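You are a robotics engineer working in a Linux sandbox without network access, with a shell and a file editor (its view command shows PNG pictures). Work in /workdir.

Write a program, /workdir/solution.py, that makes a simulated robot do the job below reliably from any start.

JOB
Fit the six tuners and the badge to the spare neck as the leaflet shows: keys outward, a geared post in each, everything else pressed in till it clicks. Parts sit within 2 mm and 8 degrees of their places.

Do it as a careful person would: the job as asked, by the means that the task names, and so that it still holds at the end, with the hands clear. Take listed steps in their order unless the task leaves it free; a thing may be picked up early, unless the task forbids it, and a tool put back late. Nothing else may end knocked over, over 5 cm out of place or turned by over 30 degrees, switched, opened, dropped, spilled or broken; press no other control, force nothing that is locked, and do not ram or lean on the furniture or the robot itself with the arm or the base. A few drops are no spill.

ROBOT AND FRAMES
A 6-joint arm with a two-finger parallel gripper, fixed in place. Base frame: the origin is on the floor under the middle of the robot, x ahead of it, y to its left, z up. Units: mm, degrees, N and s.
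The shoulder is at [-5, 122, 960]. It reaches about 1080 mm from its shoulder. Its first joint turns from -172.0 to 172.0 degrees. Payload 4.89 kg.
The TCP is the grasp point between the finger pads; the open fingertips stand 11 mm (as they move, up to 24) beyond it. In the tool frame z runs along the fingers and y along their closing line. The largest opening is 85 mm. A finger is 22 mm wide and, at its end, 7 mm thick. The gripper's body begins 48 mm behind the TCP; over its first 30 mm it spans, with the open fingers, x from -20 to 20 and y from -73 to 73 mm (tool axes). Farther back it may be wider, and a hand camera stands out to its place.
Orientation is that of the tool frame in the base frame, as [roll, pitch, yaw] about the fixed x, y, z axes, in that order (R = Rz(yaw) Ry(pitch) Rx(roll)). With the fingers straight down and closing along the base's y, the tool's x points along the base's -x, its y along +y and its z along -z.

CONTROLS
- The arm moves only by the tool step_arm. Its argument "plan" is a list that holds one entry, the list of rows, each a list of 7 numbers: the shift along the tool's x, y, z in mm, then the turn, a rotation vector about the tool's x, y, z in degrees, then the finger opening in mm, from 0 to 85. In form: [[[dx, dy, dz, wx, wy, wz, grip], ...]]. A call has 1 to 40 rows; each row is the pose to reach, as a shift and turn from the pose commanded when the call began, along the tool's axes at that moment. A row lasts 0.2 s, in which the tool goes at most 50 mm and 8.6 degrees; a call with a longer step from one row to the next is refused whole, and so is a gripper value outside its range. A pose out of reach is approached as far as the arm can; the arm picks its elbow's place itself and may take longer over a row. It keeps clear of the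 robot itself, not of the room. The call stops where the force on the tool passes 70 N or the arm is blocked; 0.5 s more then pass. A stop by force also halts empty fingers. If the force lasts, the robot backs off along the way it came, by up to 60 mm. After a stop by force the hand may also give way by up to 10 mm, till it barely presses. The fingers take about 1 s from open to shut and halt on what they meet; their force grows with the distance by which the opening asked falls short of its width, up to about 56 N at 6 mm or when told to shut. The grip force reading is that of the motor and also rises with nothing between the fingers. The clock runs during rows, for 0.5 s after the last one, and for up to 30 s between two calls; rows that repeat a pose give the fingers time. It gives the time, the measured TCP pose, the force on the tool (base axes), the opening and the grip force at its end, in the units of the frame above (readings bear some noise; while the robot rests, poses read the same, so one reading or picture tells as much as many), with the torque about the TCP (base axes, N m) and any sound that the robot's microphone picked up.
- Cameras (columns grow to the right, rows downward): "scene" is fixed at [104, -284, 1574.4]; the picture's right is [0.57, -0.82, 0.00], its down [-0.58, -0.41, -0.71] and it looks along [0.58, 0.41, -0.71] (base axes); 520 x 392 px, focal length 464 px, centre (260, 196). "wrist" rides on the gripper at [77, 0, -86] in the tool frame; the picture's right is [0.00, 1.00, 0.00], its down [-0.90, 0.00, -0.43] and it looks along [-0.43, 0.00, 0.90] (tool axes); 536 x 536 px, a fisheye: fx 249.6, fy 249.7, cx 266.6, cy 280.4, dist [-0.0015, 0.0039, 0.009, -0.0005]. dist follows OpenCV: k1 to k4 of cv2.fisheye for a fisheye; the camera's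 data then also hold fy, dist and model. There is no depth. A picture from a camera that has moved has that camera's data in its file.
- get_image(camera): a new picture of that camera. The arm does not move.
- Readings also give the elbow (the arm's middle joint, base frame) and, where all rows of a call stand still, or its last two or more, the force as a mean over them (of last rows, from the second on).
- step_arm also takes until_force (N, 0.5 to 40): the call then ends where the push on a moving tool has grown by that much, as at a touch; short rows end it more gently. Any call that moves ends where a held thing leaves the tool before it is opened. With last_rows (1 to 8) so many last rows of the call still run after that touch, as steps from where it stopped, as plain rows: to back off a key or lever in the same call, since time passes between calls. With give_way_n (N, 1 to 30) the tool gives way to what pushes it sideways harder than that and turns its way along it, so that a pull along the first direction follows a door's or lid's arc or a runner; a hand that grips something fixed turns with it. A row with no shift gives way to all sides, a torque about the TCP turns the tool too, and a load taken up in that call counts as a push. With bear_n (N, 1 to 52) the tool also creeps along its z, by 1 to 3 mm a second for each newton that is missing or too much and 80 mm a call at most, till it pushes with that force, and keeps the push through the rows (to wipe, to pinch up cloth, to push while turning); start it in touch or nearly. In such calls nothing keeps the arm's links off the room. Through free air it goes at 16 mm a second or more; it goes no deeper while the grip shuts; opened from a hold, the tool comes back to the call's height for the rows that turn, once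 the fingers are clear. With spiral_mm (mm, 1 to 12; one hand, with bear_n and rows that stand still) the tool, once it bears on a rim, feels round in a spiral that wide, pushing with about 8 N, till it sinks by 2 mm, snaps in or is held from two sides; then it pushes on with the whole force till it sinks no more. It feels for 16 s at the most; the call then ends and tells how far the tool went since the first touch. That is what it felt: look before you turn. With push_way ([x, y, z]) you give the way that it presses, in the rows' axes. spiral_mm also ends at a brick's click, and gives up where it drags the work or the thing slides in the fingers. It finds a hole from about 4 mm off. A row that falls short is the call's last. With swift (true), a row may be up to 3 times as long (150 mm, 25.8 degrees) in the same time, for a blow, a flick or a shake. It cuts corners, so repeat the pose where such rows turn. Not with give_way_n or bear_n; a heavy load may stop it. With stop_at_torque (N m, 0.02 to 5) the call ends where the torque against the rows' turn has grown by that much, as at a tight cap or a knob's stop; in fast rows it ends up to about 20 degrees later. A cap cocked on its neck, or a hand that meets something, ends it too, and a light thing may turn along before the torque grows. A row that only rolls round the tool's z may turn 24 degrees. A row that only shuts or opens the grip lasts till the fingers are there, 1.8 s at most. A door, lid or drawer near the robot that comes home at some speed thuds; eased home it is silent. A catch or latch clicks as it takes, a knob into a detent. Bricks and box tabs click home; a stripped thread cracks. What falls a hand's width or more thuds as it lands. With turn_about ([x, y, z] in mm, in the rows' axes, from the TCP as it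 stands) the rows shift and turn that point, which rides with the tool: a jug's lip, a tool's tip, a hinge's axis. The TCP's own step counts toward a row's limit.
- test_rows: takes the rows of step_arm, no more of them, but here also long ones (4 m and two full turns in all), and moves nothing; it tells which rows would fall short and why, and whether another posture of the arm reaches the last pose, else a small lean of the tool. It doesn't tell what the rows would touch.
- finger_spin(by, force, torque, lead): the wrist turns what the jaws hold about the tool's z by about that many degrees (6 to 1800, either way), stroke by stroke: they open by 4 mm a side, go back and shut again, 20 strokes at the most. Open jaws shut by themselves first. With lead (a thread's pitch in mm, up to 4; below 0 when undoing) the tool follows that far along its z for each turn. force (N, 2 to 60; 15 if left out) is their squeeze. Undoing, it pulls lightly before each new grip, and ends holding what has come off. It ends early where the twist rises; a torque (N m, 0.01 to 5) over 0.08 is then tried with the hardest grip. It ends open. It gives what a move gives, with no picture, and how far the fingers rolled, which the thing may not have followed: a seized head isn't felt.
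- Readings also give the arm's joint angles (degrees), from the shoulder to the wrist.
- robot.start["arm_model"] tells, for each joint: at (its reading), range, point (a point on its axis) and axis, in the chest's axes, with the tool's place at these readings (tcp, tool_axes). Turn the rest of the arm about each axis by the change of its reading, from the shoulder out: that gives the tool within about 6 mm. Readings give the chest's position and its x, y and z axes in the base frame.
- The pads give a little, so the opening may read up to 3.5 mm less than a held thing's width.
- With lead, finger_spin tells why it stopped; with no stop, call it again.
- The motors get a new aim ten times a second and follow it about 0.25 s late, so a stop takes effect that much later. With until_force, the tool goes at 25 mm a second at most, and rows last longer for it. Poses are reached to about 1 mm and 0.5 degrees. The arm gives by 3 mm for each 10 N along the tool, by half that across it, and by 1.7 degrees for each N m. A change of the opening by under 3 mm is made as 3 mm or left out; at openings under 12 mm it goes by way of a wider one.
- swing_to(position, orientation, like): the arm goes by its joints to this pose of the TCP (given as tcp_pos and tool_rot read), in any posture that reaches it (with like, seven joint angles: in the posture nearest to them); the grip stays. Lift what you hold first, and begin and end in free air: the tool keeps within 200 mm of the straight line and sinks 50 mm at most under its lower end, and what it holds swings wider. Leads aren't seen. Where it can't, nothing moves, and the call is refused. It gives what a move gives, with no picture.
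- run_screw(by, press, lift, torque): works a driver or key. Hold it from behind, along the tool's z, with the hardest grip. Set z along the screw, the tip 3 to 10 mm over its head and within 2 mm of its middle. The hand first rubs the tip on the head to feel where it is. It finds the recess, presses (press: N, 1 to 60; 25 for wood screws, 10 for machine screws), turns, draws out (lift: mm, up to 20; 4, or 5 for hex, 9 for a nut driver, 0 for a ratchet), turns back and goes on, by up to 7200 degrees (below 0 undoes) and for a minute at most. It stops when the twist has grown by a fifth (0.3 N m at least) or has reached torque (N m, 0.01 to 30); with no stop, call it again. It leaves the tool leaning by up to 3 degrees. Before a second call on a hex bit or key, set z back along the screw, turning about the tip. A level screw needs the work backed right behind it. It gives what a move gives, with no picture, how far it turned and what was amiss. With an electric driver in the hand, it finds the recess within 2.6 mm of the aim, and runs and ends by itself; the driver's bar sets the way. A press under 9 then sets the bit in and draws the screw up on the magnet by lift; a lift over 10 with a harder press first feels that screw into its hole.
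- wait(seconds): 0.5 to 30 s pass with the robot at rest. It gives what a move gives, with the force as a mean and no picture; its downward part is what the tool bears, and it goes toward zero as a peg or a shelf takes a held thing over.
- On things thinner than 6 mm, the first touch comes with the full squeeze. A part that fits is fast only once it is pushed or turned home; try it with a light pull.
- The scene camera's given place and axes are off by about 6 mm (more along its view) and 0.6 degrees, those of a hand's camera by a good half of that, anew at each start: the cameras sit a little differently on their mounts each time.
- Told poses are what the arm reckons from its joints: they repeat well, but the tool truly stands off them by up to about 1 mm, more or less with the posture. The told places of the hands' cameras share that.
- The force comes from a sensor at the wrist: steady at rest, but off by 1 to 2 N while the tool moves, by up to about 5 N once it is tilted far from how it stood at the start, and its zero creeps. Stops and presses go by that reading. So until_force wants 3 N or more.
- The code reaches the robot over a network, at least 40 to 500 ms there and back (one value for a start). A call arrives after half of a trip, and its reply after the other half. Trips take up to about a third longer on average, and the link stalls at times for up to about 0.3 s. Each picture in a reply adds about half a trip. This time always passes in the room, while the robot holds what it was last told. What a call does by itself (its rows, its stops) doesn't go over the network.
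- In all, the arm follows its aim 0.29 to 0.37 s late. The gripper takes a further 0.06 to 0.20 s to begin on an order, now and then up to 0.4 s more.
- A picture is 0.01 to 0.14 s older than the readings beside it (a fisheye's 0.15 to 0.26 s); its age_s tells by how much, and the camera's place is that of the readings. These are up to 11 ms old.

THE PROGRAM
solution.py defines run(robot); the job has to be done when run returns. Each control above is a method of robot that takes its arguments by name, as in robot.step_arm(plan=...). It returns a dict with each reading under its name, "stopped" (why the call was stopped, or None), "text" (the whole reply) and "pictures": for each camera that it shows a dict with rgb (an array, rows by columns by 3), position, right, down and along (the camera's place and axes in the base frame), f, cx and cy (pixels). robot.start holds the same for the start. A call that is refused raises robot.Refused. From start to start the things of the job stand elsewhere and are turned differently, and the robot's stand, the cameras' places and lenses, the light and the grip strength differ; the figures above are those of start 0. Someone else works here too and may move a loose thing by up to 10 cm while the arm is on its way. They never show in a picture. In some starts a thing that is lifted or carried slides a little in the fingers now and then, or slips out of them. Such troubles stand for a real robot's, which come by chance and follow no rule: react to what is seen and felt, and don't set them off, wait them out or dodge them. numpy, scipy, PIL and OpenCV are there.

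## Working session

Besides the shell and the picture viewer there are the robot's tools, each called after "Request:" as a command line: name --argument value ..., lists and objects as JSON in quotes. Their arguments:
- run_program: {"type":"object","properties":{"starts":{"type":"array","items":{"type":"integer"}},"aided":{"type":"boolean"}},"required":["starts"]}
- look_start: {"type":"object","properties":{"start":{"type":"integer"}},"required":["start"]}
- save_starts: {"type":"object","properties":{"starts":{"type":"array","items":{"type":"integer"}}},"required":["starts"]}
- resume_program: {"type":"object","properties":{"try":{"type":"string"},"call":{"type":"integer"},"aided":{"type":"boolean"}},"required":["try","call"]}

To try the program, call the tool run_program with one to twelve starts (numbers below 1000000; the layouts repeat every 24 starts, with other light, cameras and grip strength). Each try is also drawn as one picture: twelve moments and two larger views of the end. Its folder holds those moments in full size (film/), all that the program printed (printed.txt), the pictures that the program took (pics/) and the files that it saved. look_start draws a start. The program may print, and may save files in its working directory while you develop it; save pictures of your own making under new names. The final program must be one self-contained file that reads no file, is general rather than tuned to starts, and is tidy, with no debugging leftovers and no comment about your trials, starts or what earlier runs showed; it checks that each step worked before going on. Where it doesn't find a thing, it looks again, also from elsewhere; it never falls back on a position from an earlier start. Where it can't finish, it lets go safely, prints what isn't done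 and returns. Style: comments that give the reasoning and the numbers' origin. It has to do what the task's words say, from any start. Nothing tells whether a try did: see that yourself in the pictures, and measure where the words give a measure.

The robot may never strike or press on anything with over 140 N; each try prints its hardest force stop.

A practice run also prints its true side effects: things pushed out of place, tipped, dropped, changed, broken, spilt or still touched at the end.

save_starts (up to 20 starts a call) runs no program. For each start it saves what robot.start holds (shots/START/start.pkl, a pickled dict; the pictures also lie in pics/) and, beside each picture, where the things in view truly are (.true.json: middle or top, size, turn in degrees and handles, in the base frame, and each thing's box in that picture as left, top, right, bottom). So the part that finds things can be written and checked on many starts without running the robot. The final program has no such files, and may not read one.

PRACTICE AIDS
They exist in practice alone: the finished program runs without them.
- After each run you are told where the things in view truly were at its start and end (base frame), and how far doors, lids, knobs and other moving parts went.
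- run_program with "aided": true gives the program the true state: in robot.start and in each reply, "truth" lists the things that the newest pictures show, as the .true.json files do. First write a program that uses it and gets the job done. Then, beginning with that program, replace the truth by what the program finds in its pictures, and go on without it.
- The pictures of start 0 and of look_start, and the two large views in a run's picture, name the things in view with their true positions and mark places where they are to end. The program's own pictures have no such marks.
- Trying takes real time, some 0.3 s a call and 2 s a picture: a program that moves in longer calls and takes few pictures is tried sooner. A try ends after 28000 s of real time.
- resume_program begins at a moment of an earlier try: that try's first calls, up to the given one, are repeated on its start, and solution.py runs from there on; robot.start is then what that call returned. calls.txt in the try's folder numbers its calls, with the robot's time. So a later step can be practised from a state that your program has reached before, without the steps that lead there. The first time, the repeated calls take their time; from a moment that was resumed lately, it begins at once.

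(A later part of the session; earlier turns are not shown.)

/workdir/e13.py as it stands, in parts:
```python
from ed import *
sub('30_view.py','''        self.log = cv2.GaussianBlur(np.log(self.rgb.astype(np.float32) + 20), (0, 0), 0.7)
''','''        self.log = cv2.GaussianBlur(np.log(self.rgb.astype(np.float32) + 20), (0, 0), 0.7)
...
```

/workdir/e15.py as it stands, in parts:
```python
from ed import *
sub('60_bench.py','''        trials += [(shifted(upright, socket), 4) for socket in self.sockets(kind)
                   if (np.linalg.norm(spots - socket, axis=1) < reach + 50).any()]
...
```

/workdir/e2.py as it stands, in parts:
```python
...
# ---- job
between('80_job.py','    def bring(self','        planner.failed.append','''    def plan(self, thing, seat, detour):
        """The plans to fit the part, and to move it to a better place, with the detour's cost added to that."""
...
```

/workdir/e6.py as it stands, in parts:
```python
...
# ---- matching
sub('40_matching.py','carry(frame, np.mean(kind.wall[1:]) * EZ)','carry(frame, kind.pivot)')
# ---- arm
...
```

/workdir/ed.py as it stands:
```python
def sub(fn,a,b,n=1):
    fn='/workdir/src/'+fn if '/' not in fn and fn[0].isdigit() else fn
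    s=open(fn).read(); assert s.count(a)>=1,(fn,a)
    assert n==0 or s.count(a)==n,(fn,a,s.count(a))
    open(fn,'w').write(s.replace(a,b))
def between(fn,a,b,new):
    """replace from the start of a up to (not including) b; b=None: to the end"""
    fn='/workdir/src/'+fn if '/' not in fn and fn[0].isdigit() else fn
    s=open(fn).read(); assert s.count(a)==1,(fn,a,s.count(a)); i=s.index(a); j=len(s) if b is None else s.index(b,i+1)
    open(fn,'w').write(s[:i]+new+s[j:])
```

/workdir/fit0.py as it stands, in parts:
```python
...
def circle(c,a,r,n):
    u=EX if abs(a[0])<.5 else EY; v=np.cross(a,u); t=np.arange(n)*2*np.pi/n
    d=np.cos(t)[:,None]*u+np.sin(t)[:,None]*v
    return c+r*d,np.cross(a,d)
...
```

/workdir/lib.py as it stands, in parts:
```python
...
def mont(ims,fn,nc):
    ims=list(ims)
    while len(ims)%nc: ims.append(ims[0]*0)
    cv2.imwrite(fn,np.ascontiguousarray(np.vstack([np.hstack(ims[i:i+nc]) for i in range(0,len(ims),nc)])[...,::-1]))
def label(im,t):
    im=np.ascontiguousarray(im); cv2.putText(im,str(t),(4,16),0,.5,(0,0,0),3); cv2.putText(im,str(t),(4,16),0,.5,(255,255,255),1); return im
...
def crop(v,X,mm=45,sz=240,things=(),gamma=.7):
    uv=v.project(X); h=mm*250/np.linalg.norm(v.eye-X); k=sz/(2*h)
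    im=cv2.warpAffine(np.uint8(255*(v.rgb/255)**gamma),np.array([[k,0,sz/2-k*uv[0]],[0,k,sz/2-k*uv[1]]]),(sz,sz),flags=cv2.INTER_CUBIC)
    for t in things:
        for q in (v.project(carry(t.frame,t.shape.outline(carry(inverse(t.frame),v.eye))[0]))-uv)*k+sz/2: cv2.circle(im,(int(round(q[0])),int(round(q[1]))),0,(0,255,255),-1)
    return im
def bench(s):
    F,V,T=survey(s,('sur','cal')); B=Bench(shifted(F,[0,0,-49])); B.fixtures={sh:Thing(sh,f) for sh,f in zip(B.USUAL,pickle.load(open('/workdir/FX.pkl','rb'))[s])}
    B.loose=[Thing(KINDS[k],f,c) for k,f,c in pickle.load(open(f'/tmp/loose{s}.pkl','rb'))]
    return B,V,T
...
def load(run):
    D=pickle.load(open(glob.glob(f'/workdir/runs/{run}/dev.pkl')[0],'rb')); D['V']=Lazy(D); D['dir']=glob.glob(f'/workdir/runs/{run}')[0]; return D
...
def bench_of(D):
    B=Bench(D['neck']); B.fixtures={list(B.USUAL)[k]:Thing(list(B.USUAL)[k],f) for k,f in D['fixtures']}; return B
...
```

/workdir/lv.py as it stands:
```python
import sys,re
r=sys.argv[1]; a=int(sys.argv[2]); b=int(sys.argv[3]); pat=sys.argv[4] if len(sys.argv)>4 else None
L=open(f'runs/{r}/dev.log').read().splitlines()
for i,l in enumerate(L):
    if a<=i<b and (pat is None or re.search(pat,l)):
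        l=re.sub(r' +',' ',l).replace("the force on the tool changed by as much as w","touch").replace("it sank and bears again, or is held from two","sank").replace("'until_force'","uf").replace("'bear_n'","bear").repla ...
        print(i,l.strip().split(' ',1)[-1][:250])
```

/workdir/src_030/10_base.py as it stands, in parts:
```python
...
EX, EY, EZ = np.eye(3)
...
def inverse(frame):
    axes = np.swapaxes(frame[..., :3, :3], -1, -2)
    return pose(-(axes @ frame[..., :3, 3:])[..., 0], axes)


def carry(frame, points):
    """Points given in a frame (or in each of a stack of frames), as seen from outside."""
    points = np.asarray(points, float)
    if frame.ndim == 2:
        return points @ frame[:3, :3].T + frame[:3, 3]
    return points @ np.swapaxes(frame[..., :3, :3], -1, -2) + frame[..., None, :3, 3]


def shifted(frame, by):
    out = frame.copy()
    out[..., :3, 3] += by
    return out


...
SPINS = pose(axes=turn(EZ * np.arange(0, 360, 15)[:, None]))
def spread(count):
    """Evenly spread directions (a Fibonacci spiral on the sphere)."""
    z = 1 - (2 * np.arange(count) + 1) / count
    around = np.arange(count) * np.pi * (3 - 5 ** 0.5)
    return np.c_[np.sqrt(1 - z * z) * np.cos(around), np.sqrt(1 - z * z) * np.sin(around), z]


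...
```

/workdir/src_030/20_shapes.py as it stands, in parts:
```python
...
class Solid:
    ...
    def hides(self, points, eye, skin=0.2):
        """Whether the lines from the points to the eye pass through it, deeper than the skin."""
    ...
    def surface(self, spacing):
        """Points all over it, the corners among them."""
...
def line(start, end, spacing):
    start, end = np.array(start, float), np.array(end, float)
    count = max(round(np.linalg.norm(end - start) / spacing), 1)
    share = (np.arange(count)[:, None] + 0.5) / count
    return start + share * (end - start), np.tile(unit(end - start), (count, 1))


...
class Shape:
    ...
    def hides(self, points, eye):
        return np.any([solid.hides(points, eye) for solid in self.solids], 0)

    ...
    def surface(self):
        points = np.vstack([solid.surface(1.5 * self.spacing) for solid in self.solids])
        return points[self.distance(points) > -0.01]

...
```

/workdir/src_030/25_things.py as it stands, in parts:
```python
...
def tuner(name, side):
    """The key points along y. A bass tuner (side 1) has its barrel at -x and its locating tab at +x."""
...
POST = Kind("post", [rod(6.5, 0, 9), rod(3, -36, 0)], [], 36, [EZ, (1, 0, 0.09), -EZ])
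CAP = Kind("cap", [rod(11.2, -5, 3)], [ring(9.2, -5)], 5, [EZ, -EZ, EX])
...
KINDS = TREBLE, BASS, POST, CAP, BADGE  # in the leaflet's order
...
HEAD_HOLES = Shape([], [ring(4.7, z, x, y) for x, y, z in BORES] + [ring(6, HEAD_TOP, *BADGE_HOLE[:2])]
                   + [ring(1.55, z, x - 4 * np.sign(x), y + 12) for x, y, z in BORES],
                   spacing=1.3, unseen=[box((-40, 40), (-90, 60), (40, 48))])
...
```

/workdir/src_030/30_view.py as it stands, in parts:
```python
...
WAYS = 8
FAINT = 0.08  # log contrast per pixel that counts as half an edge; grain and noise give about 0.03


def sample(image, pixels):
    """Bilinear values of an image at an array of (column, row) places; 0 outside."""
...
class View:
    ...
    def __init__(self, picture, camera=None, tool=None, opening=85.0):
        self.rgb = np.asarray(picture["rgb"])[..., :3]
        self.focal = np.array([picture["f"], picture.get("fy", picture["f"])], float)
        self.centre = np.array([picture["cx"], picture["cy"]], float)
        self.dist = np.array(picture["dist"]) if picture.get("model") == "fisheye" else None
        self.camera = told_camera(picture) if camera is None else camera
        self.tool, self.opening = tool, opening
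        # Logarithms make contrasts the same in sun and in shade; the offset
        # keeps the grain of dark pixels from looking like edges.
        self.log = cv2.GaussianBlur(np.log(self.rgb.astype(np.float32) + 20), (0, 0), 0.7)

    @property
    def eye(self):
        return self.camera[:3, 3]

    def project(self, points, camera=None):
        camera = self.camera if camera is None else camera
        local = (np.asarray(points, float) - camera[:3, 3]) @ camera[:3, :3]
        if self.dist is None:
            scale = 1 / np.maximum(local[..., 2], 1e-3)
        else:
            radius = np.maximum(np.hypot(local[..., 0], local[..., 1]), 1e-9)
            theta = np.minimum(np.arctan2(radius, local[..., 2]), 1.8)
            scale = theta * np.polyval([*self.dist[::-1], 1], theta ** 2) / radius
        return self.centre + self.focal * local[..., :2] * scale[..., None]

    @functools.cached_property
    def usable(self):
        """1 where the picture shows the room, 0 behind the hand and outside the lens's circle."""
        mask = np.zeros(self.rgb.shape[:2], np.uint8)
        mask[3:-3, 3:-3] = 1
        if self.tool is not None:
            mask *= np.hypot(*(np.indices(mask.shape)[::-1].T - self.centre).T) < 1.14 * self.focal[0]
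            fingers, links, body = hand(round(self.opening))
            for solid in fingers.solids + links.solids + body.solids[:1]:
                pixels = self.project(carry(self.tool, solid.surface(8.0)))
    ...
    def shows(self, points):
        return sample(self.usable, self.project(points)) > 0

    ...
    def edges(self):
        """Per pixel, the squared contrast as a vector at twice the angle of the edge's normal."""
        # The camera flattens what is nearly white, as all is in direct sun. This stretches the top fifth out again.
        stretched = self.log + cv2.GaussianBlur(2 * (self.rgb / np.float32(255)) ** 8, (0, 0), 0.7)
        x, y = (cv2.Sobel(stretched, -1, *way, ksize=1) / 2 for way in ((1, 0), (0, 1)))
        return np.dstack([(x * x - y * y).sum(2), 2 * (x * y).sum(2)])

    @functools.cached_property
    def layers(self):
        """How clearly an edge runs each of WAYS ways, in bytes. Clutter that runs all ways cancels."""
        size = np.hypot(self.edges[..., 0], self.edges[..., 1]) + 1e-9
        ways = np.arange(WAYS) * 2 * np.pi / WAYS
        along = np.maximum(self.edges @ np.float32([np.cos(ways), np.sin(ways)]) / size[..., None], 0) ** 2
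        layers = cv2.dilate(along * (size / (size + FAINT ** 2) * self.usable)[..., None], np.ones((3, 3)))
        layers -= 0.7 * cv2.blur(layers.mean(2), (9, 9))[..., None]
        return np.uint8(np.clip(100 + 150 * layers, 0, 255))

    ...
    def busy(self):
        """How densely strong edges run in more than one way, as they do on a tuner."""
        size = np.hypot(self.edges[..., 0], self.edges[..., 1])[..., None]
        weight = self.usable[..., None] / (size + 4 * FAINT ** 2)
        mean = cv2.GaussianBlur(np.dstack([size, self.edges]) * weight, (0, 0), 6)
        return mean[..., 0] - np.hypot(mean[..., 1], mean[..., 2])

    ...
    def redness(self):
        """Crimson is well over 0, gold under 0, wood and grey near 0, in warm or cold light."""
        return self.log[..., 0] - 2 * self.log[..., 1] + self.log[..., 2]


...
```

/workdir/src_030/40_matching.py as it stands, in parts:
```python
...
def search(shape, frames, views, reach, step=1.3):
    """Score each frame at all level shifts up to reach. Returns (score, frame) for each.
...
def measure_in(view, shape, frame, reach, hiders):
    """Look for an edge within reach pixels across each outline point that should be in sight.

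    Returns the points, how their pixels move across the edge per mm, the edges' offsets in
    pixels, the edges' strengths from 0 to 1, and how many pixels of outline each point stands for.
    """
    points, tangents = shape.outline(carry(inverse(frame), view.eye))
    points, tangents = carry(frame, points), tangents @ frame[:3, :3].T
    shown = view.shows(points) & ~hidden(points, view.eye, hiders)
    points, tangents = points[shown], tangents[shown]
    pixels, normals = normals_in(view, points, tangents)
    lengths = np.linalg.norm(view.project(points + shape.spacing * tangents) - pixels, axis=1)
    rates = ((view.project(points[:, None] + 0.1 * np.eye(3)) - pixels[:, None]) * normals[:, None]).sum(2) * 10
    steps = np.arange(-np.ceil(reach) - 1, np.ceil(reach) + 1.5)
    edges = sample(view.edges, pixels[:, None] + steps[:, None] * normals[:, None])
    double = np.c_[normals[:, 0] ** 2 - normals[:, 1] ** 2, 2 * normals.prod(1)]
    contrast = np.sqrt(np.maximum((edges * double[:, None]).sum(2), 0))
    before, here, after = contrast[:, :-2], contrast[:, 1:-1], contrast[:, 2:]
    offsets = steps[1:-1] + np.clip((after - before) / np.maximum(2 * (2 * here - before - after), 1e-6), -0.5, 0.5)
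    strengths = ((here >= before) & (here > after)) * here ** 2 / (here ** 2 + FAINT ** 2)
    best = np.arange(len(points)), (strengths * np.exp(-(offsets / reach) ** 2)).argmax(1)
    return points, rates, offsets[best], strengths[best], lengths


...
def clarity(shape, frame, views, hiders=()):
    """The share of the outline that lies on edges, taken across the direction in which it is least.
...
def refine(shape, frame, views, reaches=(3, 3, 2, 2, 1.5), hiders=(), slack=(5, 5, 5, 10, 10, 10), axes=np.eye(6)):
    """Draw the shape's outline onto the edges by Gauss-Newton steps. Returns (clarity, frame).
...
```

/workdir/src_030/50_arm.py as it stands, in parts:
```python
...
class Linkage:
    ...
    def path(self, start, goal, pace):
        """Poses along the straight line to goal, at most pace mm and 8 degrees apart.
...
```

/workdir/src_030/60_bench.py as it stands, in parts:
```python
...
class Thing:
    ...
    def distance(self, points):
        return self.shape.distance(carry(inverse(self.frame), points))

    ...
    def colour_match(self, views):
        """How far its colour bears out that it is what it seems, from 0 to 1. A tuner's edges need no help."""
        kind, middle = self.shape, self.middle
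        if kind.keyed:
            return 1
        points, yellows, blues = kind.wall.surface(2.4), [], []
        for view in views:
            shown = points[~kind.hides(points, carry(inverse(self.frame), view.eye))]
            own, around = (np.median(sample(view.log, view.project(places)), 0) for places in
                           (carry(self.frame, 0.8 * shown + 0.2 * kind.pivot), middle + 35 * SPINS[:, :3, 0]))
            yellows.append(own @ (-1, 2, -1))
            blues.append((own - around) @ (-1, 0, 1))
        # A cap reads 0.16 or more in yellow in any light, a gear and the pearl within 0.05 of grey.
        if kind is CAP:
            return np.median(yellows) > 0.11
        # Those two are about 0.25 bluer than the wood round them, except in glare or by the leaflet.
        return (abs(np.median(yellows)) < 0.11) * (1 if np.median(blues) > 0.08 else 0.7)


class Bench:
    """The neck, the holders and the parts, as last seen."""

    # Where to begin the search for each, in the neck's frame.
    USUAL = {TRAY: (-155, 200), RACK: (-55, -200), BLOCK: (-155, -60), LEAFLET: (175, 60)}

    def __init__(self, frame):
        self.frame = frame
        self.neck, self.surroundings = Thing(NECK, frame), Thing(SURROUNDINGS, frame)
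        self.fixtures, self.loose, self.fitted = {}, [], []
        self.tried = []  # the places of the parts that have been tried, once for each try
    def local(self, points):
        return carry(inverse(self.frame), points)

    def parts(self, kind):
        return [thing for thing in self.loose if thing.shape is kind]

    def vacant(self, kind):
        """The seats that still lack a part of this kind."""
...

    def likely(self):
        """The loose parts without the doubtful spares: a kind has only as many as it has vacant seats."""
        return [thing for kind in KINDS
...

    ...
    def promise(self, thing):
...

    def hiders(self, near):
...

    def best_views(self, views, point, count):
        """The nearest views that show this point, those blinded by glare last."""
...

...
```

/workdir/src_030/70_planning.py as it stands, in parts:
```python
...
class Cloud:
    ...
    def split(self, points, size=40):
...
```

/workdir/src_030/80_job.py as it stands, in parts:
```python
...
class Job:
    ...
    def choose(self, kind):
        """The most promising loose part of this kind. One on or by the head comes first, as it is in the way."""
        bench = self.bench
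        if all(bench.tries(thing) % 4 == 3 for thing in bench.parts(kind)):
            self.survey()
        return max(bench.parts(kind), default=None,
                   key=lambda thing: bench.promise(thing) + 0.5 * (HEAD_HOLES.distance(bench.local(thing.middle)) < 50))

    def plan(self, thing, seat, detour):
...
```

```bash
cd /workdir; export OMP_NUM_THREADS=1 OPENBLAS_NUM_THREADS=1
cat > e16.py <<'E'
from ed import *
sub('30_view.py','''FAINT = 0.08  # log contrast per pixel that counts as half an edge; grain and noise give about 0.03
''','''FAINT = 0.08      # log contrast per pixel that counts as half an edge; grain and noise give about 0.03
QUANTUM = 2.5e-4  # the unit of squared contrast, so that the many pictures of a survey can be kept in 16 bits
''')
between('30_view.py','''        # Logarithms make contrasts''','''    @property
    def eye''','''
''')
sub('30_view.py','''    @functools.cached_property
    def edges(self):''','''    @property
    def log(self):
        """Logarithms make contrasts the same in light and in shade. The offset tames the grain of dark pixels."""
        return cv2.GaussianBlur(np.log(self.rgb + np.float32(20)), (0, 0), 0.7)

    @functools.cached_property
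    def edges(self):''')
sub('30_view.py','''        return np.dstack([(x * x - y * y).sum(2), 2 * (x * y).sum(2)])
''','''        edges = np.dstack([(x * x - y * y).sum(2), 2 * (x * y).sum(2)])
        return np.int16(np.clip(np.rint(edges / QUANTUM), -32767, 32767))
''')
between('30_view.py','''        size = np.hypot(self.edges[..., 0], self.edges[..., 1]) + 1e-9''','''        layers -= 0.7''','''        edges = self.edges * np.float32(QUANTUM)
        size = np.linalg.norm(edges, axis=2, keepdims=True) + 1e-9
        ways = np.arange(WAYS) * 2 * np.pi / WAYS
        along = np.maximum(edges / size @ np.float32([np.cos(ways), np.sin(ways)]), 0) ** 2
        layers = cv2.dilate(along * (size / (size + FAINT ** 2) * self.usable[..., None]), np.ones((3, 3)))
''')
between('30_view.py','''    @functools.cached_property
    def busy''','''        return mean[..., 0] -''','''    @property
    def busy(self):
        """How densely strong edges run in more than one way, as they do on a tuner."""
        edges = self.edges * np.float32(QUANTUM)
        size = np.linalg.norm(edges, axis=2, keepdims=True)
        mean = cv2.GaussianBlur(np.dstack([size, edges]) * self.usable[..., None] / (size + 4 * FAINT ** 2), (0, 0), 6)
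''')
sub('30_view.py','''    @functools.cached_property
    def redness''','''    @property
    def redness''')
sub('30_view.py','''return self.log[..., 0] - 2 * self.log[..., 1] + self.log[..., 2]''','''return self.log @ np.float32([1, -2, 1])''')
sub('40_matching.py','''edges = sample(view.edges, pixels[:, None] + steps[:, None] * normals[:, None])''','''edges = QUANTUM * sample(view.edges, pixels[:, None] + steps[:, None] * normals[:, None])''')
sub('60_bench.py','''            shown = points[~kind.hides(points, carry(inverse(self.frame), view.eye))]
            own, around = (np.median(sample(view.log, view.project(places)), 0) for places in''','''            shown, log = points[~kind.hides(points, carry(inverse(self.frame), view.eye))], view.log
            own, around = (np.median(sample(log, view.project(places)), 0) for places in''')
E
python e16.py; sed -n 20,105p src/30_view.py; sed -i '/thorough/d' t_mem.py; python t_mem.py
```

```text
class View:
    """One picture, with its camera's pose (x right, y down, z along the view)."""

    def __init__(self, picture, camera=None, tool=None, opening=85.0):
        self.rgb = np.asarray(picture["rgb"])[..., :3]
        self.focal = np.array([picture["f"], picture.get("fy", picture["f"])], float)
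        self.centre = np.array([picture["cx"], picture["cy"]], float)
        self.dist = np.array(picture["dist"]) if picture.get("model") == "fisheye" else None
        self.camera = told_camera(picture) if camera is None else camera
        self.tool, self.opening = tool, opening

    @property
    def eye(self):
        return self.camera[:3, 3]

    def project(self, points, camera=None):
        camera = self.camera if camera is None else camera
        local = (np.asarray(points, float) - camera[:3, 3]) @ camera[:3, :3]
        if self.dist is None:
            scale = 1 / np.maximum(local[..., 2], 1e-3)
        else:
            radius = np.maximum(np.hypot(local[..., 0], local[..., 1]), 1e-9)
            theta = np.minimum(np.arctan2(radius, local[..., 2]), 1.8)
            scale = theta * np.polyval([*self.dist[::-1], 1], theta ** 2) / radius
        return self.centre + self.focal * local[..., :2] * scale[..., None]

    def usable(self):
        """1 where the picture shows the room, 0 behind the hand and outside the lens's circle."""
        mask = np.zeros(self.rgb.shape[:2], np.uint8)
        mask[3:-3, 3:-3] = 1
        if self.tool is not None:
            mask *= np.hypot(*(np.indices(mask.shape)[::-1].T - self.centre).T) < 1.14 * self.focal[0]
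            fingers, links, body = hand(round(self.opening))
            for solid in fingers.solids + links.solids + body.solids[:1]:
                pixels = self.project(carry(self.tool, solid.surface(8.0)))
                cv2.fillConvexPoly(mask, cv2.convexHull(np.rint(pixels).astype(np.int32)), 0)
        return cv2.erode(mask, np.ones((5, 5), np.uint8))

    def shows(self, points):
        return sample(self.usable, self.project(points)) > 0

    @property
    def log(self):
        """Logarithms make contrasts the same in light and in shade. The offset tames the grain of dark pixels."""
        return cv2.GaussianBlur(np.log(self.rgb + np.float32(20)), (0, 0), 0.7)

    def edges(self):
        """Per pixel, the squared contrast as a vector at twice the angle of the edge's normal."""
        # The camera flattens what is nearly white, as all is in direct sun. This stretches the top fifth out again.
        stretched = self.log + cv2.GaussianBlur(2 * (self.rgb / np.float32(255)) ** 8, (0, 0), 0.7)
        x, y = (cv2.Sobel(stretched, -1, *way, ksize=1) / 2 for way in ((1, 0), (0, 1)))
        edges = np.dstack([(x * x - y * y).sum(2), 2 * (x * y).sum(2)])
        return np.int16(np.clip(np.rint(edges / QUANTUM), -32767, 32767))

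    def layers(self):
        """How clearly an edge runs each of WAYS ways, in bytes. Clutter that runs all ways cancels."""
        edges = self.edges * np.float32(QUANTUM)
        size = np.linalg.norm(edges, axis=2, keepdims=True) + 1e-9
        ways = np.arange(WAYS) * 2 * np.pi / WAYS
        along = np.maximum(edges / size @ np.float32([np.cos(ways), np.sin(ways)]), 0) ** 2
        layers = cv2.dilate(along * (size / (size + FAINT ** 2) * self.usable[..., None]), np.ones((3, 3)))
        layers -= 0.7 * cv2.blur(layers.mean(2), (9, 9))[..., None]
        return np.uint8(np.clip(100 + 150 * layers, 0, 255))

    @property
    def busy(self):
        """How densely strong edges run in more than one way, as they do on a tuner."""
        edges = self.edges * np.float32(QUANTUM)
        size = np.linalg.norm(edges, axis=2, keepdims=True)
        mean = cv2.GaussianBlur(np.dstack([size, edges]) * self.usable[..., None] / (size + 4 * FAINT ** 2), (0, 0), 6)
        return mean[..., 0] - np.hypot(mean[..., 1], mean[..., 2])

    @property
    def redness(self):
        """Crimson is well over 0, gold under 0, wood and grey near 0, in warm or cold light."""
        return self.log @ np.float32([1, -2, 1])


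def told_camera(picture):
    axes = np.array([picture["right"], picture["down"], picture["along"]], float).T
    return pose(picture["position"], Rotation.from_matrix(axes).as_matrix())
import peak 94 MB now 94 t 1
views peak 124 MB now 125 t 1
neck peak 141 MB now 133 t 2
fixtures peak 297 MB now 271 t 12
treble tuner peak 302 MB now 302 t 25
bass tuner peak 302 MB now 303 t 39
post peak 303 MB now 303 t 52
cap peak 303 MB now 303 t 68
badge peak 303 MB now 303 t 85
[np.float64(0.52), np.float64(0.51), np.float64(0.42), np.float64(0.52), np.float64(0.44), np.float64(0.39), np.float64(0.57), np.float64(0.51), np.float64(0.48), np.float64(0.47), np.float64(0.34), np.float64(0.24), np.float64(0.62), np.float64(0.61), np.float64(0.61), np.float64(0.61), np.float64(0.59), np.float64(0.56), np.float64(0.67)]
freed peak 303 MB now 261 t 85
plan peak 303 MB now 261 t 89
plan peak 303 MB now 261 t 92
plan peak 303 MB now 261 t 95
drag peak 303 MB now 262 t 101
```

```bash
cd /workdir; for s in 201 202 205 208; do echo "== $s"; for n in $(grep -n '^ *[0-9]* *!\(bring\|inspect\)' runs/030_start$s/dev.log | cut -d: -f1); do python lv.py 030_start$s $((n-5)) $((n+8)) | cut -c1-210; echo; done; done; grep -c thud runs/030_start2*/dev.log
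```

```text
== 201
81 seated [77] True
82 >tamp <bass [-38.9 40.8 51.5] tilt 0 key 180 s0.30>
83 send#276 t922.6 {bear: 52} @[-22.1 43.3 86.8] off [-0.3 -0.4 -1.6] tilt 1 F [-10.95, -2.56, 40.04] w 0.0 ['heard: snap']
84 >fit_one post
85 !inspect ('there is no post where one was expected')
86 <inspect <post [-238.1 -177.3 23.] tilt 0 key 90 s0.71>
87 take <plan 6.5 w13 tilt 0> -> <post [22.1 -44.1 51.7] tilt 0 key 105 s0.00>
88 lastlook pic84 s0.53 moved [-0.1 0.6 -0.] [-0. 0. 0.]
89 regard pic85 moved [-0.2 0. -0.1] [-0. -0.1 0.4] lean 0 truth-est [1.9 -1.1 0.8] tilt 1 vs 0
90 send#302 t999.7 {uf: 5} @[21.9 -44.6 116.7] off [-0.1 -0.5 24.9] tilt 0 F [-0.3, -0.7, 0.3] w 12.4 touch
91 send#303 t1003.6 {bear: 10, sp: 3} @[21.7 -44.2 87.6] off [-0.2 0.4 -29.1] tilt 0 F [-0.87, -0.73, 3.69] w 12.4 sank
92 <let_go <post [21.9 -44.2 47.5] tilt 0 key 105 s0.71>
93 seated [86] True

178 <inspect <badge [-85.6 295.2 5.8] tilt 0 key 90 s0.58>
179 take <plan 7.8 w22 tilt 0> -> <badge [-0. -83.1 51.3] tilt 0 key 60 s0.00>
180 lastlook pic150 s0.61 moved [0.1 -0.1 -0.] [0. 0. 0.]
181 send#559 t1798.7 {} @[-47.1 129.5 110.3] off [-47.4 212.4 0.6] tilt 0 F [0.4, -1.6, 0.3] w 0.0 the held thing left the tool; the commanded p
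182 !bring ('the badge is not in the fingers as it should be')
183 <let_go <badge [-47.2 129.4 85.1] tilt 0 key 77 s0.58>
184 >search_for <badge [-47.2 129.4 85.1] tilt 0 key 77 s0.58>
185 <fixtures_stand True
186 found <ba [-67.7 214.9 6.6] tilt 0 key 90 s0.56> {'thorough': True}
187 <inspect <badge [-67.4 214.8 6.1] tilt 0 key 90 s0.57>
188 take <plan 7.9 w22 tilt 0> -> <badge [0. -83.1 51.3] tilt 0 key 90 s0.00>
189 lastlook pic162 s0.62 moved [0.5 0.3 -0.] [0. 0. 0.]
190 regard pic163 moved [-0.3 0. -0.] [-0. 0. -0.] lean 0

== 202
76 >fit_one post
77 <inspect <post [-87.9 45.1 22.4] tilt 2 key 90 s0.36>
78 take <plan 6.6 w13 tilt 2> -> <post [22. -44.1 51.7] tilt 0 key 60 s0.00>
79 lastlook pic79 s0.12 moved [-0.8 -1.2 -0.] [-0. 0. 0.1]
80 !bring ('the post is not in the fingers as it should be')
81 <let_go <post [-88.4 44.2 22.4] tilt 2 key 90 s0.36>
82 >search_for <post [-88.4 44.2 22.4] tilt 2 key 90 s0.36>
83 <fixtures_stand True
84 found <po [-114.4 -192. 32.4] tilt 0 key 180 s0.56> <po [-180.2 15.4 22.4] tilt 0 key 90 s0.50> <po [-222.7 -22.1 22.4] tilt 1 key 90 s0.48> <po [-101.2 -47.7 22.4] tilt 1 key 90 s0.48> <po [-116.5 -113.5 22
85 <inspect <post [-114.1 -192.1 27.] tilt 0 key 90 s0.42>
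86 take <plan 7.8 w13 tilt 0> -> <post [22.1 -44.1 51.7] tilt 0 key 105 s0.00>
87 lastlook pic88 s0.28 moved [-0.2 -0.1 -0.] [-0. -0. 0.]
88 regard pic89 moved [0.1 0. 0.1] [-0. -0.1 0.1] lean 0 truth-est [0.9 0.1 0.9] tilt 0 vs 0

175 >fit_one badge
176 <inspect <badge [-79.4 45.4 5.9] tilt 0 key 90 s0.59>
177 take <plan 9.3 w22 tilt 0> -> <badge [-0. -83.1 51.3] tilt 0 key 30 s0.00>
178 lastlook pic154 s0.03 moved [0.4 -0.1 -0.] [0. -0. -0.]
179 !bring ('the badge is no longer where it was')
180 <inspect <badge [-79.3 45.2 5.8] tilt 0 key 90 s0.59>
181 take <plan 10.1 w22 tilt 0> -> <badge [0. -83.1 51.3] tilt 0 key -135 s0.00>
182 lastlook pic158 s0.73 moved [0.2 0.4 -0.] [-0. -0. -0.]
183 regard pic159 moved [-0.4 0. -0.] [-0. 0.1 0.] lean 0
184 send#578 t2010.7 {uf: 5} @[1.1 -86.6 80.3] off [0.3 -0.3 2.7] tilt 0 F [-1.0, 0.4, 0.4] w 21.7 touch
185 send#579 t2015.6 {bear: 10, sp: 3} @[0.3 -86.8 75.5] off [-0.8 -0.2 -4.8] tilt 1 F [-3.06, 1.61, 7.25] w 21.7 sank
186 send#580 t2017.7 {bear: 30} @[0.6 -86.3 74.1] off [0.3 0.5 -1.4] tilt 1 F [-6.29, 0.69, 22.01] w 21.7 ['heard: snap']
187 <let_go <badge [0. -82.9 47.8] tilt 1 key -135 s0.59>

== 205
136 seated [118] True
137 >tamp <cap [22. 44.1 62.9] tilt 0 key 90 s0.30>
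138 send#426 t1397.3 {bear: 52} @[22.3 44.1 90.] off [0.3 -0.5 -1.9] tilt 1 F [-7.24, -8.37, 40.12] w 0.0 ['heard: snap']
139 >fit_one cap
140 !inspect ('there is no cap where one was expected')
141 >search_for <cap [85.3 1.2 6.2] tilt 0 key 45 s0.62>
142 <fixtures_stand True
143 found <ca [-60.6 -199.6 22.5] tilt 0 key 45 s0.60> <ca [-146.7 -196.7 22.4] tilt 0 key 45 s0.60> <ca [-189.8 -195.5 22.3] tilt 0 key 45 s0.52> {'thorough': True}
144 <inspect <cap [-60.7 -199.4 22.8] tilt 0 key 45 s0.67>
145 take <plan 8.1 w22 tilt 0> -> <cap [-22. -44.1 62.9] tilt 0 key 15 s0.00>
146 lastlook pic132 s0.54 moved [0.1 -0.3 -0.] [0. 0. -0.]
147 regard pic133 moved [0.1 -0. 0.2] [0. -0. -0.] lean 0 truth-est [-0. -0. 1.] tilt 0 vs 0
148 send#468 t1540.0 {uf: 5} @[-20.3 -40.5 86.1] off [0.6 0.4 4.6] tilt 0 F [-0.2, 0.4, 0.3] w 21.6 touch

== 208
61 <inspect <bass [-58.6 299.5 11.7] tilt 47 key -93 s0.57>
62 take <plan 17.8 w18 tilt 3> -> <bass [-38.9 40.8 51.5] tilt 0 key 180 s0.00>
63 lastlook pic68 s0.60 moved [-0.4 -0.6 0.] [-0. -0. -0.3]
64 send#223 t730.5 {uf: 20} @[-48.2 317.3 69.7] off [0.1 -0.1 -47.5] tilt 3 F [-0.6, -0.7, -0.2] w 0.0 the held thing left the tool; the commanded p
65 !bring ('the bass is not in the fingers as it should be')
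66 <let_go <bass [-59. 299.2 42.4] tilt 47 key -94 s0.57>
67 >search_for <bass [-59. 299.2 42.4] tilt 47 key -94 s0.57>
68 <fixtures_stand True
69 found <ba [-53.3 304.8 12.1] tilt 46 key -114 s0.55> {'thorough': True}
70 <inspect <bass [-53.3 304.8 11.8] tilt 45 key -114 s0.57>
71 take <plan 27.0 w18 tilt 28> -> <bass [-126.5 423.1 10.7] tilt 32 key -88 s0.00>
72 lastlook pic77 s0.63 moved [-0.3 -0.5 -0.] [-0. -0. 0.3]
73 <let_go <bass [-126.4 423.1 12.] tilt 32 key -88 s0.57>

runs/030_start200/dev.log:0
runs/030_start201/dev.log:0
runs/030_start202/dev.log:0
runs/030_start203/dev.log:0
runs/030_start204/dev.log:0
runs/030_start205/dev.log:0
runs/030_start206/dev.log:0
runs/030_start207/dev.log:0
runs/030_start208/dev.log:0
runs/030_start209/dev.log:0
runs/030_start210/dev.log:0
runs/030_start211/dev.log:0
```

```bash
cd /workdir; export OMP_NUM_THREADS=1 OPENBLAS_NUM_THREADS=1; grep -n "found\|survey" runs/030_start202/dev.log | cut -c1-420; sed -n 9,22p runs/030_start202/dev.log | cut -c1-170;  grep -n "found\|survey" runs/030_start205/dev.log | cut -c1-420; python - <<'E'
from lib import *
D=load('030_start202'); X=carry(D['neck'],(-83,45,15))
ims=[label(crop(D['V'][i],X,50,300,gamma=1),i) for i in [76,77,78,79,151,154]]
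print([ (i,D['pics'][i][0].get('age_s')) for i in (79,154,158)])
D=load('030_start205'); X=carry(D['neck'],(85,1,7)); B=bench_of(D)
near=B.best_views(D['V'][:33],X,5); idx=[i for i in range(33) if D['V'][i] in near]
ims+=[label(crop(D['V'][i],X,40,300,gamma=1),i) for i in idx[:3]+[119,120,121]]
mont(ims,'v/a.png',6)
E
```

```text
2:  42  >survey [9]
3:1039   found <tr [-50.8 197.9   9.7] tilt 21 key 23 s0.69> <tr [-244.   197.1    9.7] tilt 23 key 105 s0.56> <tr [-250.1   65.6   11.5] tilt 46 key -81 s0.45> 
4:1039   found <ba [-60.7 269.4  12.2] tilt 48 key 166 s0.64> <ba [-142.1  446.    10.4] tilt 21 key -109 s0.61> <ba [-233.1 -165.8   11.6] tilt 47 key 170 s0.59> 
5:1039   found <po [53.3 43.6 22.3] tilt 0 key 90 s0.56> <po [-180.2   15.4   22.4] tilt 0 key 90 s0.50> <po [-222.7  -22.1   22.4] tilt 1 key 90 s0.48> <po [-101.8  -47.8   22.2] tilt 1 key 90 s0.45> <po [-116.5 -113.5   22.7] tilt 0 key 90 s0.44> <po [-205.5  -95.8   22.6] tilt 0 key 90 s0.43> <po [-69.   45.2  20. ] tilt 1 key 90 s0.23> <po [ 219.5 -121.7   24. ] tilt 21 key 91 s0.20> 
6:1039   found <ca [  61.3 -231.6   22.2] tilt 0 key 90 s0.70> <ca [  18.4 -234.9   22. ] tilt 0 key 90 s0.68> <ca [ -24.8 -237.9   22.1] tilt 0 key 90 s0.68> <ca [ -67.8 -241.2   22.1] tilt 0 key 90 s0.68> <ca [-110.6 -244.6   22.3] tilt 0 key 90 s0.65> <ca [-153.3 -247.7   22.3] tilt 0 key 90 s0.63> 
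7:1039   found <ba [-79.2  45.2   5.8] tilt 0 key 90 s0.71> 
85:2156    found <po [-114.4 -192.    32.4] tilt 0 key 180 s0.56> <po [-180.2   15.4   22.4] tilt 0 key 90 s0.50> <po [-222.7  -22.1   22.4] tilt 1 key 90 s0.48> <po [-101.2  -47.7   22.4] tilt 1 key 90 s0.48> <po [-116.5 -113.5   22.7] tilt 0 key 90 s0.44> <po [-205.5  -95.8   22.6] tilt 0 key 90 s0.43> <po [-103.4   67.5    2.8] tilt 90 key -180 s0.22> <po [ 219.5 -121.7   24. ] tilt 21 key 91 s0.20> {'thorough': T
1167   <inspect <post [53.4 43.4 22.7] tilt 0 key 90 s0.56>
1174    take <plan 6.2 w13 tilt 0> -> <post [-114.3 -192.1   32.7] tilt 0 key 180 s0.00>
1189    lastlook pic37 s0.46 moved [-0.  0. -0.] [0. 0. 0.]
1209    regard pic38 moved [-0.6  0.  -0.3] [ 0.  -0.  -0.4] lean 0 truth-est [ 0.3 -0.7  0.8] tilt 2 vs 0
1220    <let_go <post [-114.4 -192.    32.4] tilt 0 key 180 s0.56>
1222  >fit_one treble tuner
1275   <inspect <treble tuner [-51.1 197.7   9.8] tilt 21 key 23 s0.70>
1289    take <plan 7.1 w18 tilt 21> -> <treble tuner [ 38.9 -47.5  51.5] tilt 0 key 0 s0.00>
1314    lastlook pic42 s0.71 moved [ 0.3 -0.3 -0. ] [ 0. -0.  0.]
1335    regard pic43 moved [-0.4 -0.   0.3] [ 0.  -0.6 -0.5] lean 1 truth-est [ 0.9 -0.9 -0.1] tilt 0 vs 1
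1345    send#105 t315.0 {'bear_n': 30} @[ 21.1 -36.5  80.1] off [ 0.   0.1 -1.5] tilt 1 F [-5.07, 0.19, 22.39] w 17.9 ['heard: snap'] 
1348    <let_go <treble tuner [ 39.  -47.9  51.3] tilt 1 key -0 s0.70>
1351  >fit_one treble tuner
1380   <inspect <treble tuner [-243.8  196.9    9.5] tilt 22 key 106 s0.62>
2:  40  >survey [9]
3:1044   found <tr [ 62.9 108.6  11.8] tilt 46 key 39 s0.66> <tr [-130.5  452.8   10.1] tilt 21 key -169 s0.53> <tr [-139.2  144.3   21.5] tilt 2 key -2 s0.52> 
4:1044   found <ba [-170.2  245.6   22. ] tilt 2 key 178 s0.56> <ba [-60.1 252.5  12. ] tilt 48 key 101 s0.55> <ba [-54.  377.7  12.1] tilt 46 key 3 s0.53> 
5:1044   found <po [  -6.8 -315.    22.3] tilt 1 key 45 s0.49> <po [128.2 150.9  22.9] tilt 1 key 45 s0.48> <po [ -46.9 -287.1   22.4] tilt 1 key 45 s0.48> <po [ 102.7 -161.6   22.7] tilt 3 key 45 s0.44> <po [-58.1  63.8  21.7] tilt 2 key 45 s0.43> <po [ 103.6 -220.4   22.6] tilt 2 key 45 s0.41> 
6:1044   found <ca [-103.9 -198.    22.5] tilt 0 key 45 s0.66> <ca [  25.1 -201.9   22.5] tilt 0 key 45 s0.66> <ca [ -17.7 -200.7   22.5] tilt 0 key 45 s0.62> <ca [85.3  1.2  6.2] tilt 0 key 45 s0.62> <ca [ -60.6 -199.6   22.5] tilt 0 key 45 s0.60> <ca [-146.7 -196.7   22.4] tilt 0 key 45 s0.60> <ca [-189.8 -195.5   22.3] tilt 0 key 45 s0.52> 
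7:1044   found 
8:1159   found {'thorough': True}
144:2709    found <ca [ -60.6 -199.6   22.5] tilt 0 key 45 s0.60> <ca [-146.7 -196.7   22.4] tilt 0 key 45 s0.60> <ca [-189.8 -195.5   22.3] tilt 0 key 45 s0.52> {'thorough': True}
169:2964   >survey
170:3066    found <ba [84.6  1.   6. ] tilt 0 key 45 s0.62> 
[(79, 0.21), (154, 0.229), (158, 0.215)]
```

View /workdir/v/a.png

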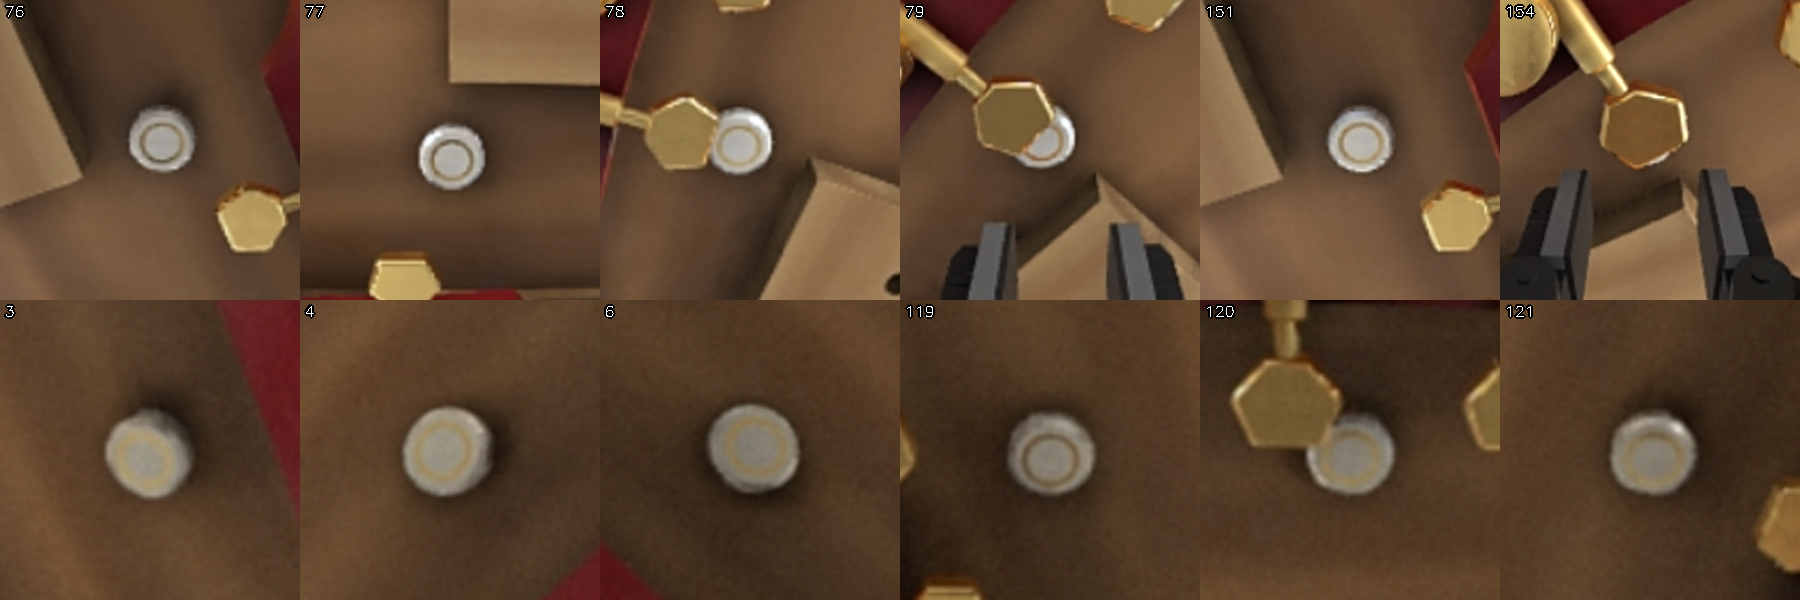

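```bash
cd /workdir; export OMP_NUM_THREADS=1 OPENBLAS_NUM_THREADS=1
cat > t_col.py <<'E'
from lib import *
import os
rows=[]
for r in sorted(glob.glob('/workdir/runs/0[23]*/dev.pkl')):
    r=r.split('/')[-2]
    try: D=load(r)
    except Exception as e: continue
    if not os.path.exists(D['dir']+'/w000.png'): continue
    B=bench_of(D); items=[]
    if 'close' in D: items=[(k,f,idx) for k,f,idx in D['close'] if k>=2]
    else:
        for i,k,a,b in D['last']:
            if k>=2 and not(r=='030_start202' and i==79): items.append((k,a,[i-3,i-2,i-1]))
    S=D['V'][:33]
    for k,f,idx in items:
        t=Thing(KINDS[k],f); kind=t.shape
        for name,V in (('close',[D['V'][i] for i in idx]),('far',B.best_views(S,t.top,5))):
            if name=='far' and (len(V)<2 or clarity(kind,search(kind,f[None],V,4)[1][0],V)<.2): continue
            O=[]
            for view in V:
                pts=kind.wall.surface(2.4); shown=pts[~kind.hides(pts,carry(inverse(f),view.eye))]; log=view.log
                O.append([np.median(sample(log,view.project(p)),0) for p in (carry(f,0.8*shown+0.2*kind.pivot),t.middle+35*SPINS[:,:3,0],carry(f,0.4*shown+0.6*kind.pivot))])
            rows.append((r,k,name,np.array(O)))
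pickle.dump(rows,open('/tmp/col.pkl','wb')); print(len(rows))
E
time python t_col.py; python - <<'E'
import pickle,numpy as np,cv2
rows=pickle.load(open('/tmp/col.pkl','rb'))
im=np.full((700,2100,3),255,np.uint8); col={2:(255,0,0),3:(0,140,255),4:(0,0,0)}
for r,k,name,O in rows:
    own,ar,core=O[:,0],O[:,1],O[:,2]
    y=np.median(own@(-1,2,-1)); w=np.median(own@(1,0,-1)); b=np.median((own-ar)@(-1,0,1)); gb=np.median(own@(0,1,-1)); yr=np.median((own-ar)@(-1,2,-1))
    for j,(a,c) in enumerate(((y,w),(y,b+.4),(yr,gb))):
        cv2.circle(im,(int(700*j+200+a*800),int(600-c*500)),3,col[k],-1 if name=='close' else 1)
for j in range(3):
    for a in np.arange(-.2,.61,.1): cv2.line(im,(int(700*j+200+a*800),0),(int(700*j+200+a*800),700),(200,200,200) if abs(a)>.01 else (0,160,0),1)
for c in np.arange(-.2,1.2,.2): cv2.line(im,(0,int(600-c*500)),(2100,int(600-c*500)),(200,200,200) if abs(c)>.01 else (0,160,0),1)
cv2.imwrite('/workdir/v/a.png',im)
E
```

```text
461
real	1m12.680s
user	1m6.155s
sys	0m5.324s
```

View /workdir/v/a.png

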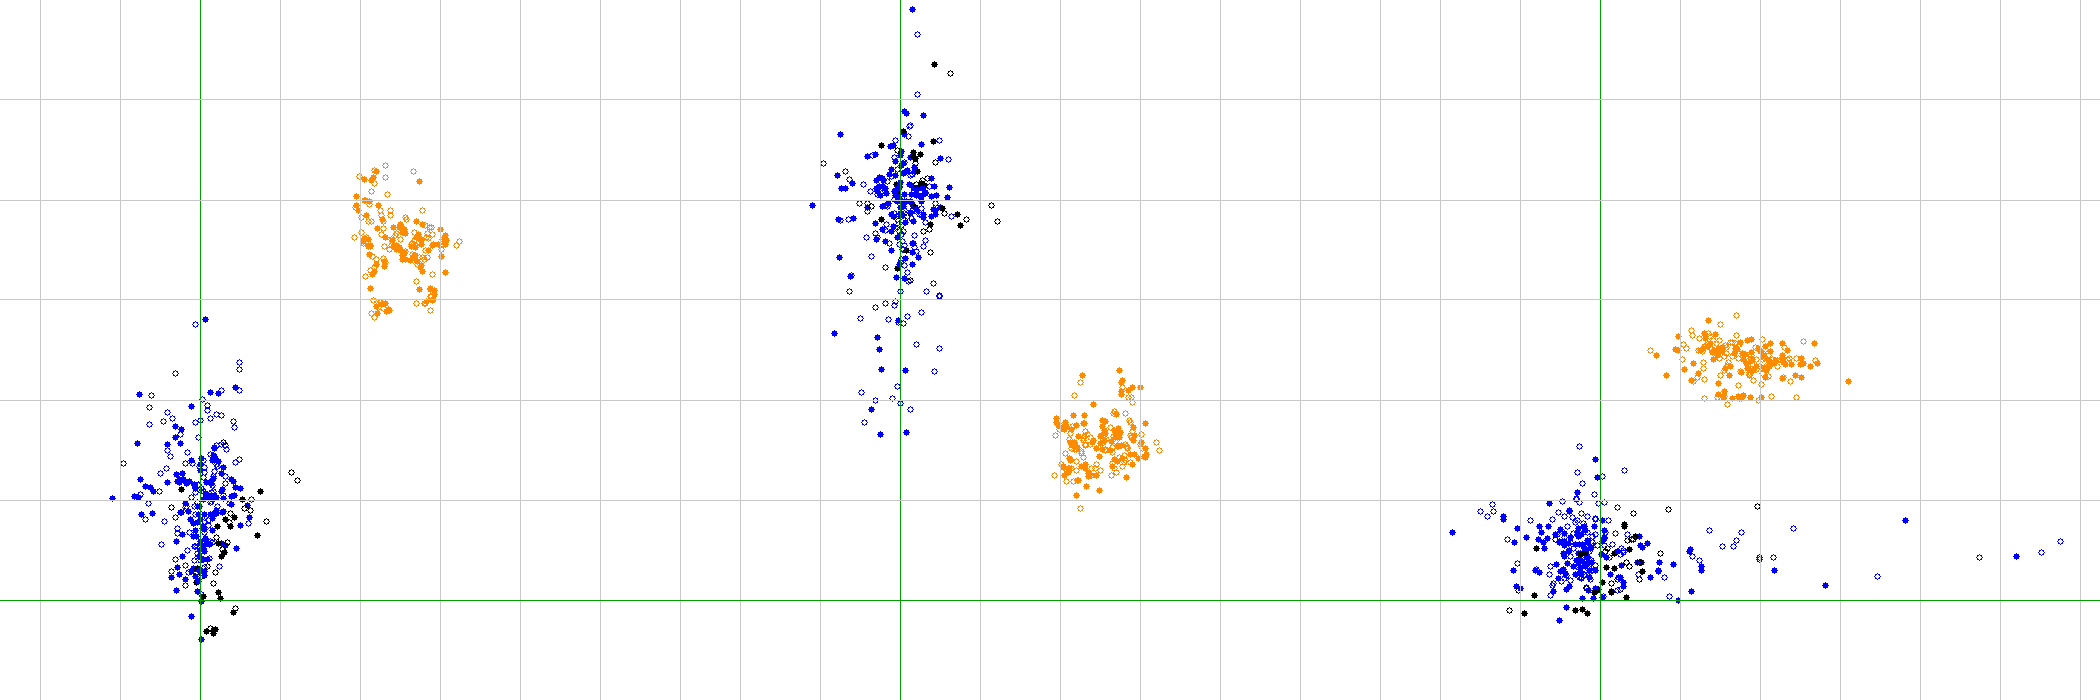

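```bash
cd /workdir; export OMP_NUM_THREADS=1 OPENBLAS_NUM_THREADS=1
cat > e17.py <<'E'
from ed import *
between('60_bench.py','''        points, yellows, blues = kind''','''

class Bench''','''        points, readings = kind.wall.surface(2.4), []
        for view in views:
            shown, log = points[~kind.hides(points, carry(inverse(self.frame), view.eye))], view.log
            own, around = (np.median(sample(log, view.project(places)), 0) for places in
                           (carry(self.frame, 0.8 * shown + 0.2 * kind.pivot), middle + 35 * SPINS[:, :3, 0]))
            readings.append([own @ (-1, 2, -1), own @ (1, 0, -1), (own - around) @ (-1, 0, 1)])
        yellow, warm, bluer = np.median(readings, 0)
        # In any light this sum is over 0.3 on a cap, and 0.2 at most on a gear or the pearl.
        golden = yellow + 0.3 * warm > 0.26
        if kind is CAP:
            return golden and yellow > 0.11  # wood is as warm, but less yellow
        # Those two are not crimson, and about 0.25 bluer than the wood round them, except in glare or by the leaflet.
        return (not golden and yellow > -0.2) * (1 if bluer > 0.08 else 0.7)
''')
sub('80_job.py','''        return max(bench.parts(kind), default=None,
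                   key=lambda thing: bench.promise(thing) + 0.5 * (HEAD_HOLES.distance(bench.local(thing.middle)) < 50))
''','''        in_the_way = [thing for thing in bench.likely() if HEAD_HOLES.distance(bench.local(thing.middle)) < 50]
        return max(bench.parts(kind), default=None, key=lambda thing: bench.promise(thing) + 0.5 * (thing in in_the_way))
''')
E
python e17.py; awk 'length>120{print FILENAME": "FNR": "length}' src/*.py; python - <<'E'
from lib import *
import os
rows=pickle.load(open('/tmp/col.pkl','rb'))
for k in (2,3,4):
    s=sorted(np.median(O[:,0]@(-1,2,-1))+.3*np.median(O[:,0]@(1,0,-1)) for r,kk,n,O in rows if kk==k); print(k,np.round(s[:3],2).tolist(),np.round(s[-3:],2).tolist())
out={k:[] for k in range(5)}; emp=[]
for r in sorted(glob.glob('/workdir/runs/0[23][09]*/dev.pkl')):
    r=r.split('/')[-2]; D=load(r); B=bench_of(D)
    if not os.path.exists(D['dir']+'/w000.png'): continue
    first=True
    for idx,k,seat,res in D['seated'] or []:
        V=[D['V'][i] for i in idx]
        if k==2:
            f=lambda seat:np.mean([sample(v.redness,v.project(carry(seat,np.c_[spread(60)[:,:2]*5,np.full(60,9)]))) for v in V],0)
            x=f(seat); out[2].append((round(float(np.percentile(x,20)),2),res,r[9:]))
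            if first:
                first=False
                for s in B.vacant(POST):
                    if not np.allclose(s,seat) and V[0].shows(s[:3,3]): emp.append(round(float(np.percentile(f(s),20)),2))
        else: out[k].append((round(refine(KINDS[k],shifted(seat,EZ),V,hiders=B.hiders(seat[:3,3]),slack=(0.02,0.02,0.5,0.02,0.02,1))[0],2),res,r[9:]))
for k in out: print(k,len(out[k]),[(float(a),bool(b),c) for a,b,c in sorted(out[k])[:9]])
print('empty cups',sorted(emp)[-8:])
E
```

```text
src/80_job.py: 99: 121
2 [-0.05, -0.02, -0.02] [0.18, 0.19, 0.19]
3 [0.39, 0.39, 0.39] [0.53, 0.53, 0.54]
4 [-0.01, -0.0, -0.0] [0.14, 0.19, 0.19]
0 11 [(0.48, True, '174'), (0.49, True, '174'), (0.49, True, '209'), (0.53, True, '201'), (0.53, True, '99'), (0.56, True, '209'), (0.58, True, '201'), (0.59, True, '200'), (0.59, True, '202')]
1 29 [(0.02, False, '174'), (0.04, False, '174'), (0.04, False, '174'), (0.22, False, '174'), (0.22, False, '174'), (0.26, False, '174'), (0.36, True, '208'), (0.41, True, '99'), (0.44, True, '200')]
2 78 [(-0.09, True, '136'), (-0.08, True, '136'), (-0.07, True, '136'), (-0.06, True, '136'), (-0.05, True, '136'), (-0.05, True, '205'), (-0.04, True, '136'), (-0.04, True, '205'), (-0.04, True, '99')]
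3 4 [(0.5, True, '205'), (0.51, True, '174'), (0.58, True, '208'), (0.64, True, '174')]
4 2 [(0.54, True, '205'), (0.55, True, '99')]
empty cups [-0.38, -0.37, -0.33, -0.32, -0.3, -0.3, -0.28, -0.26]
```

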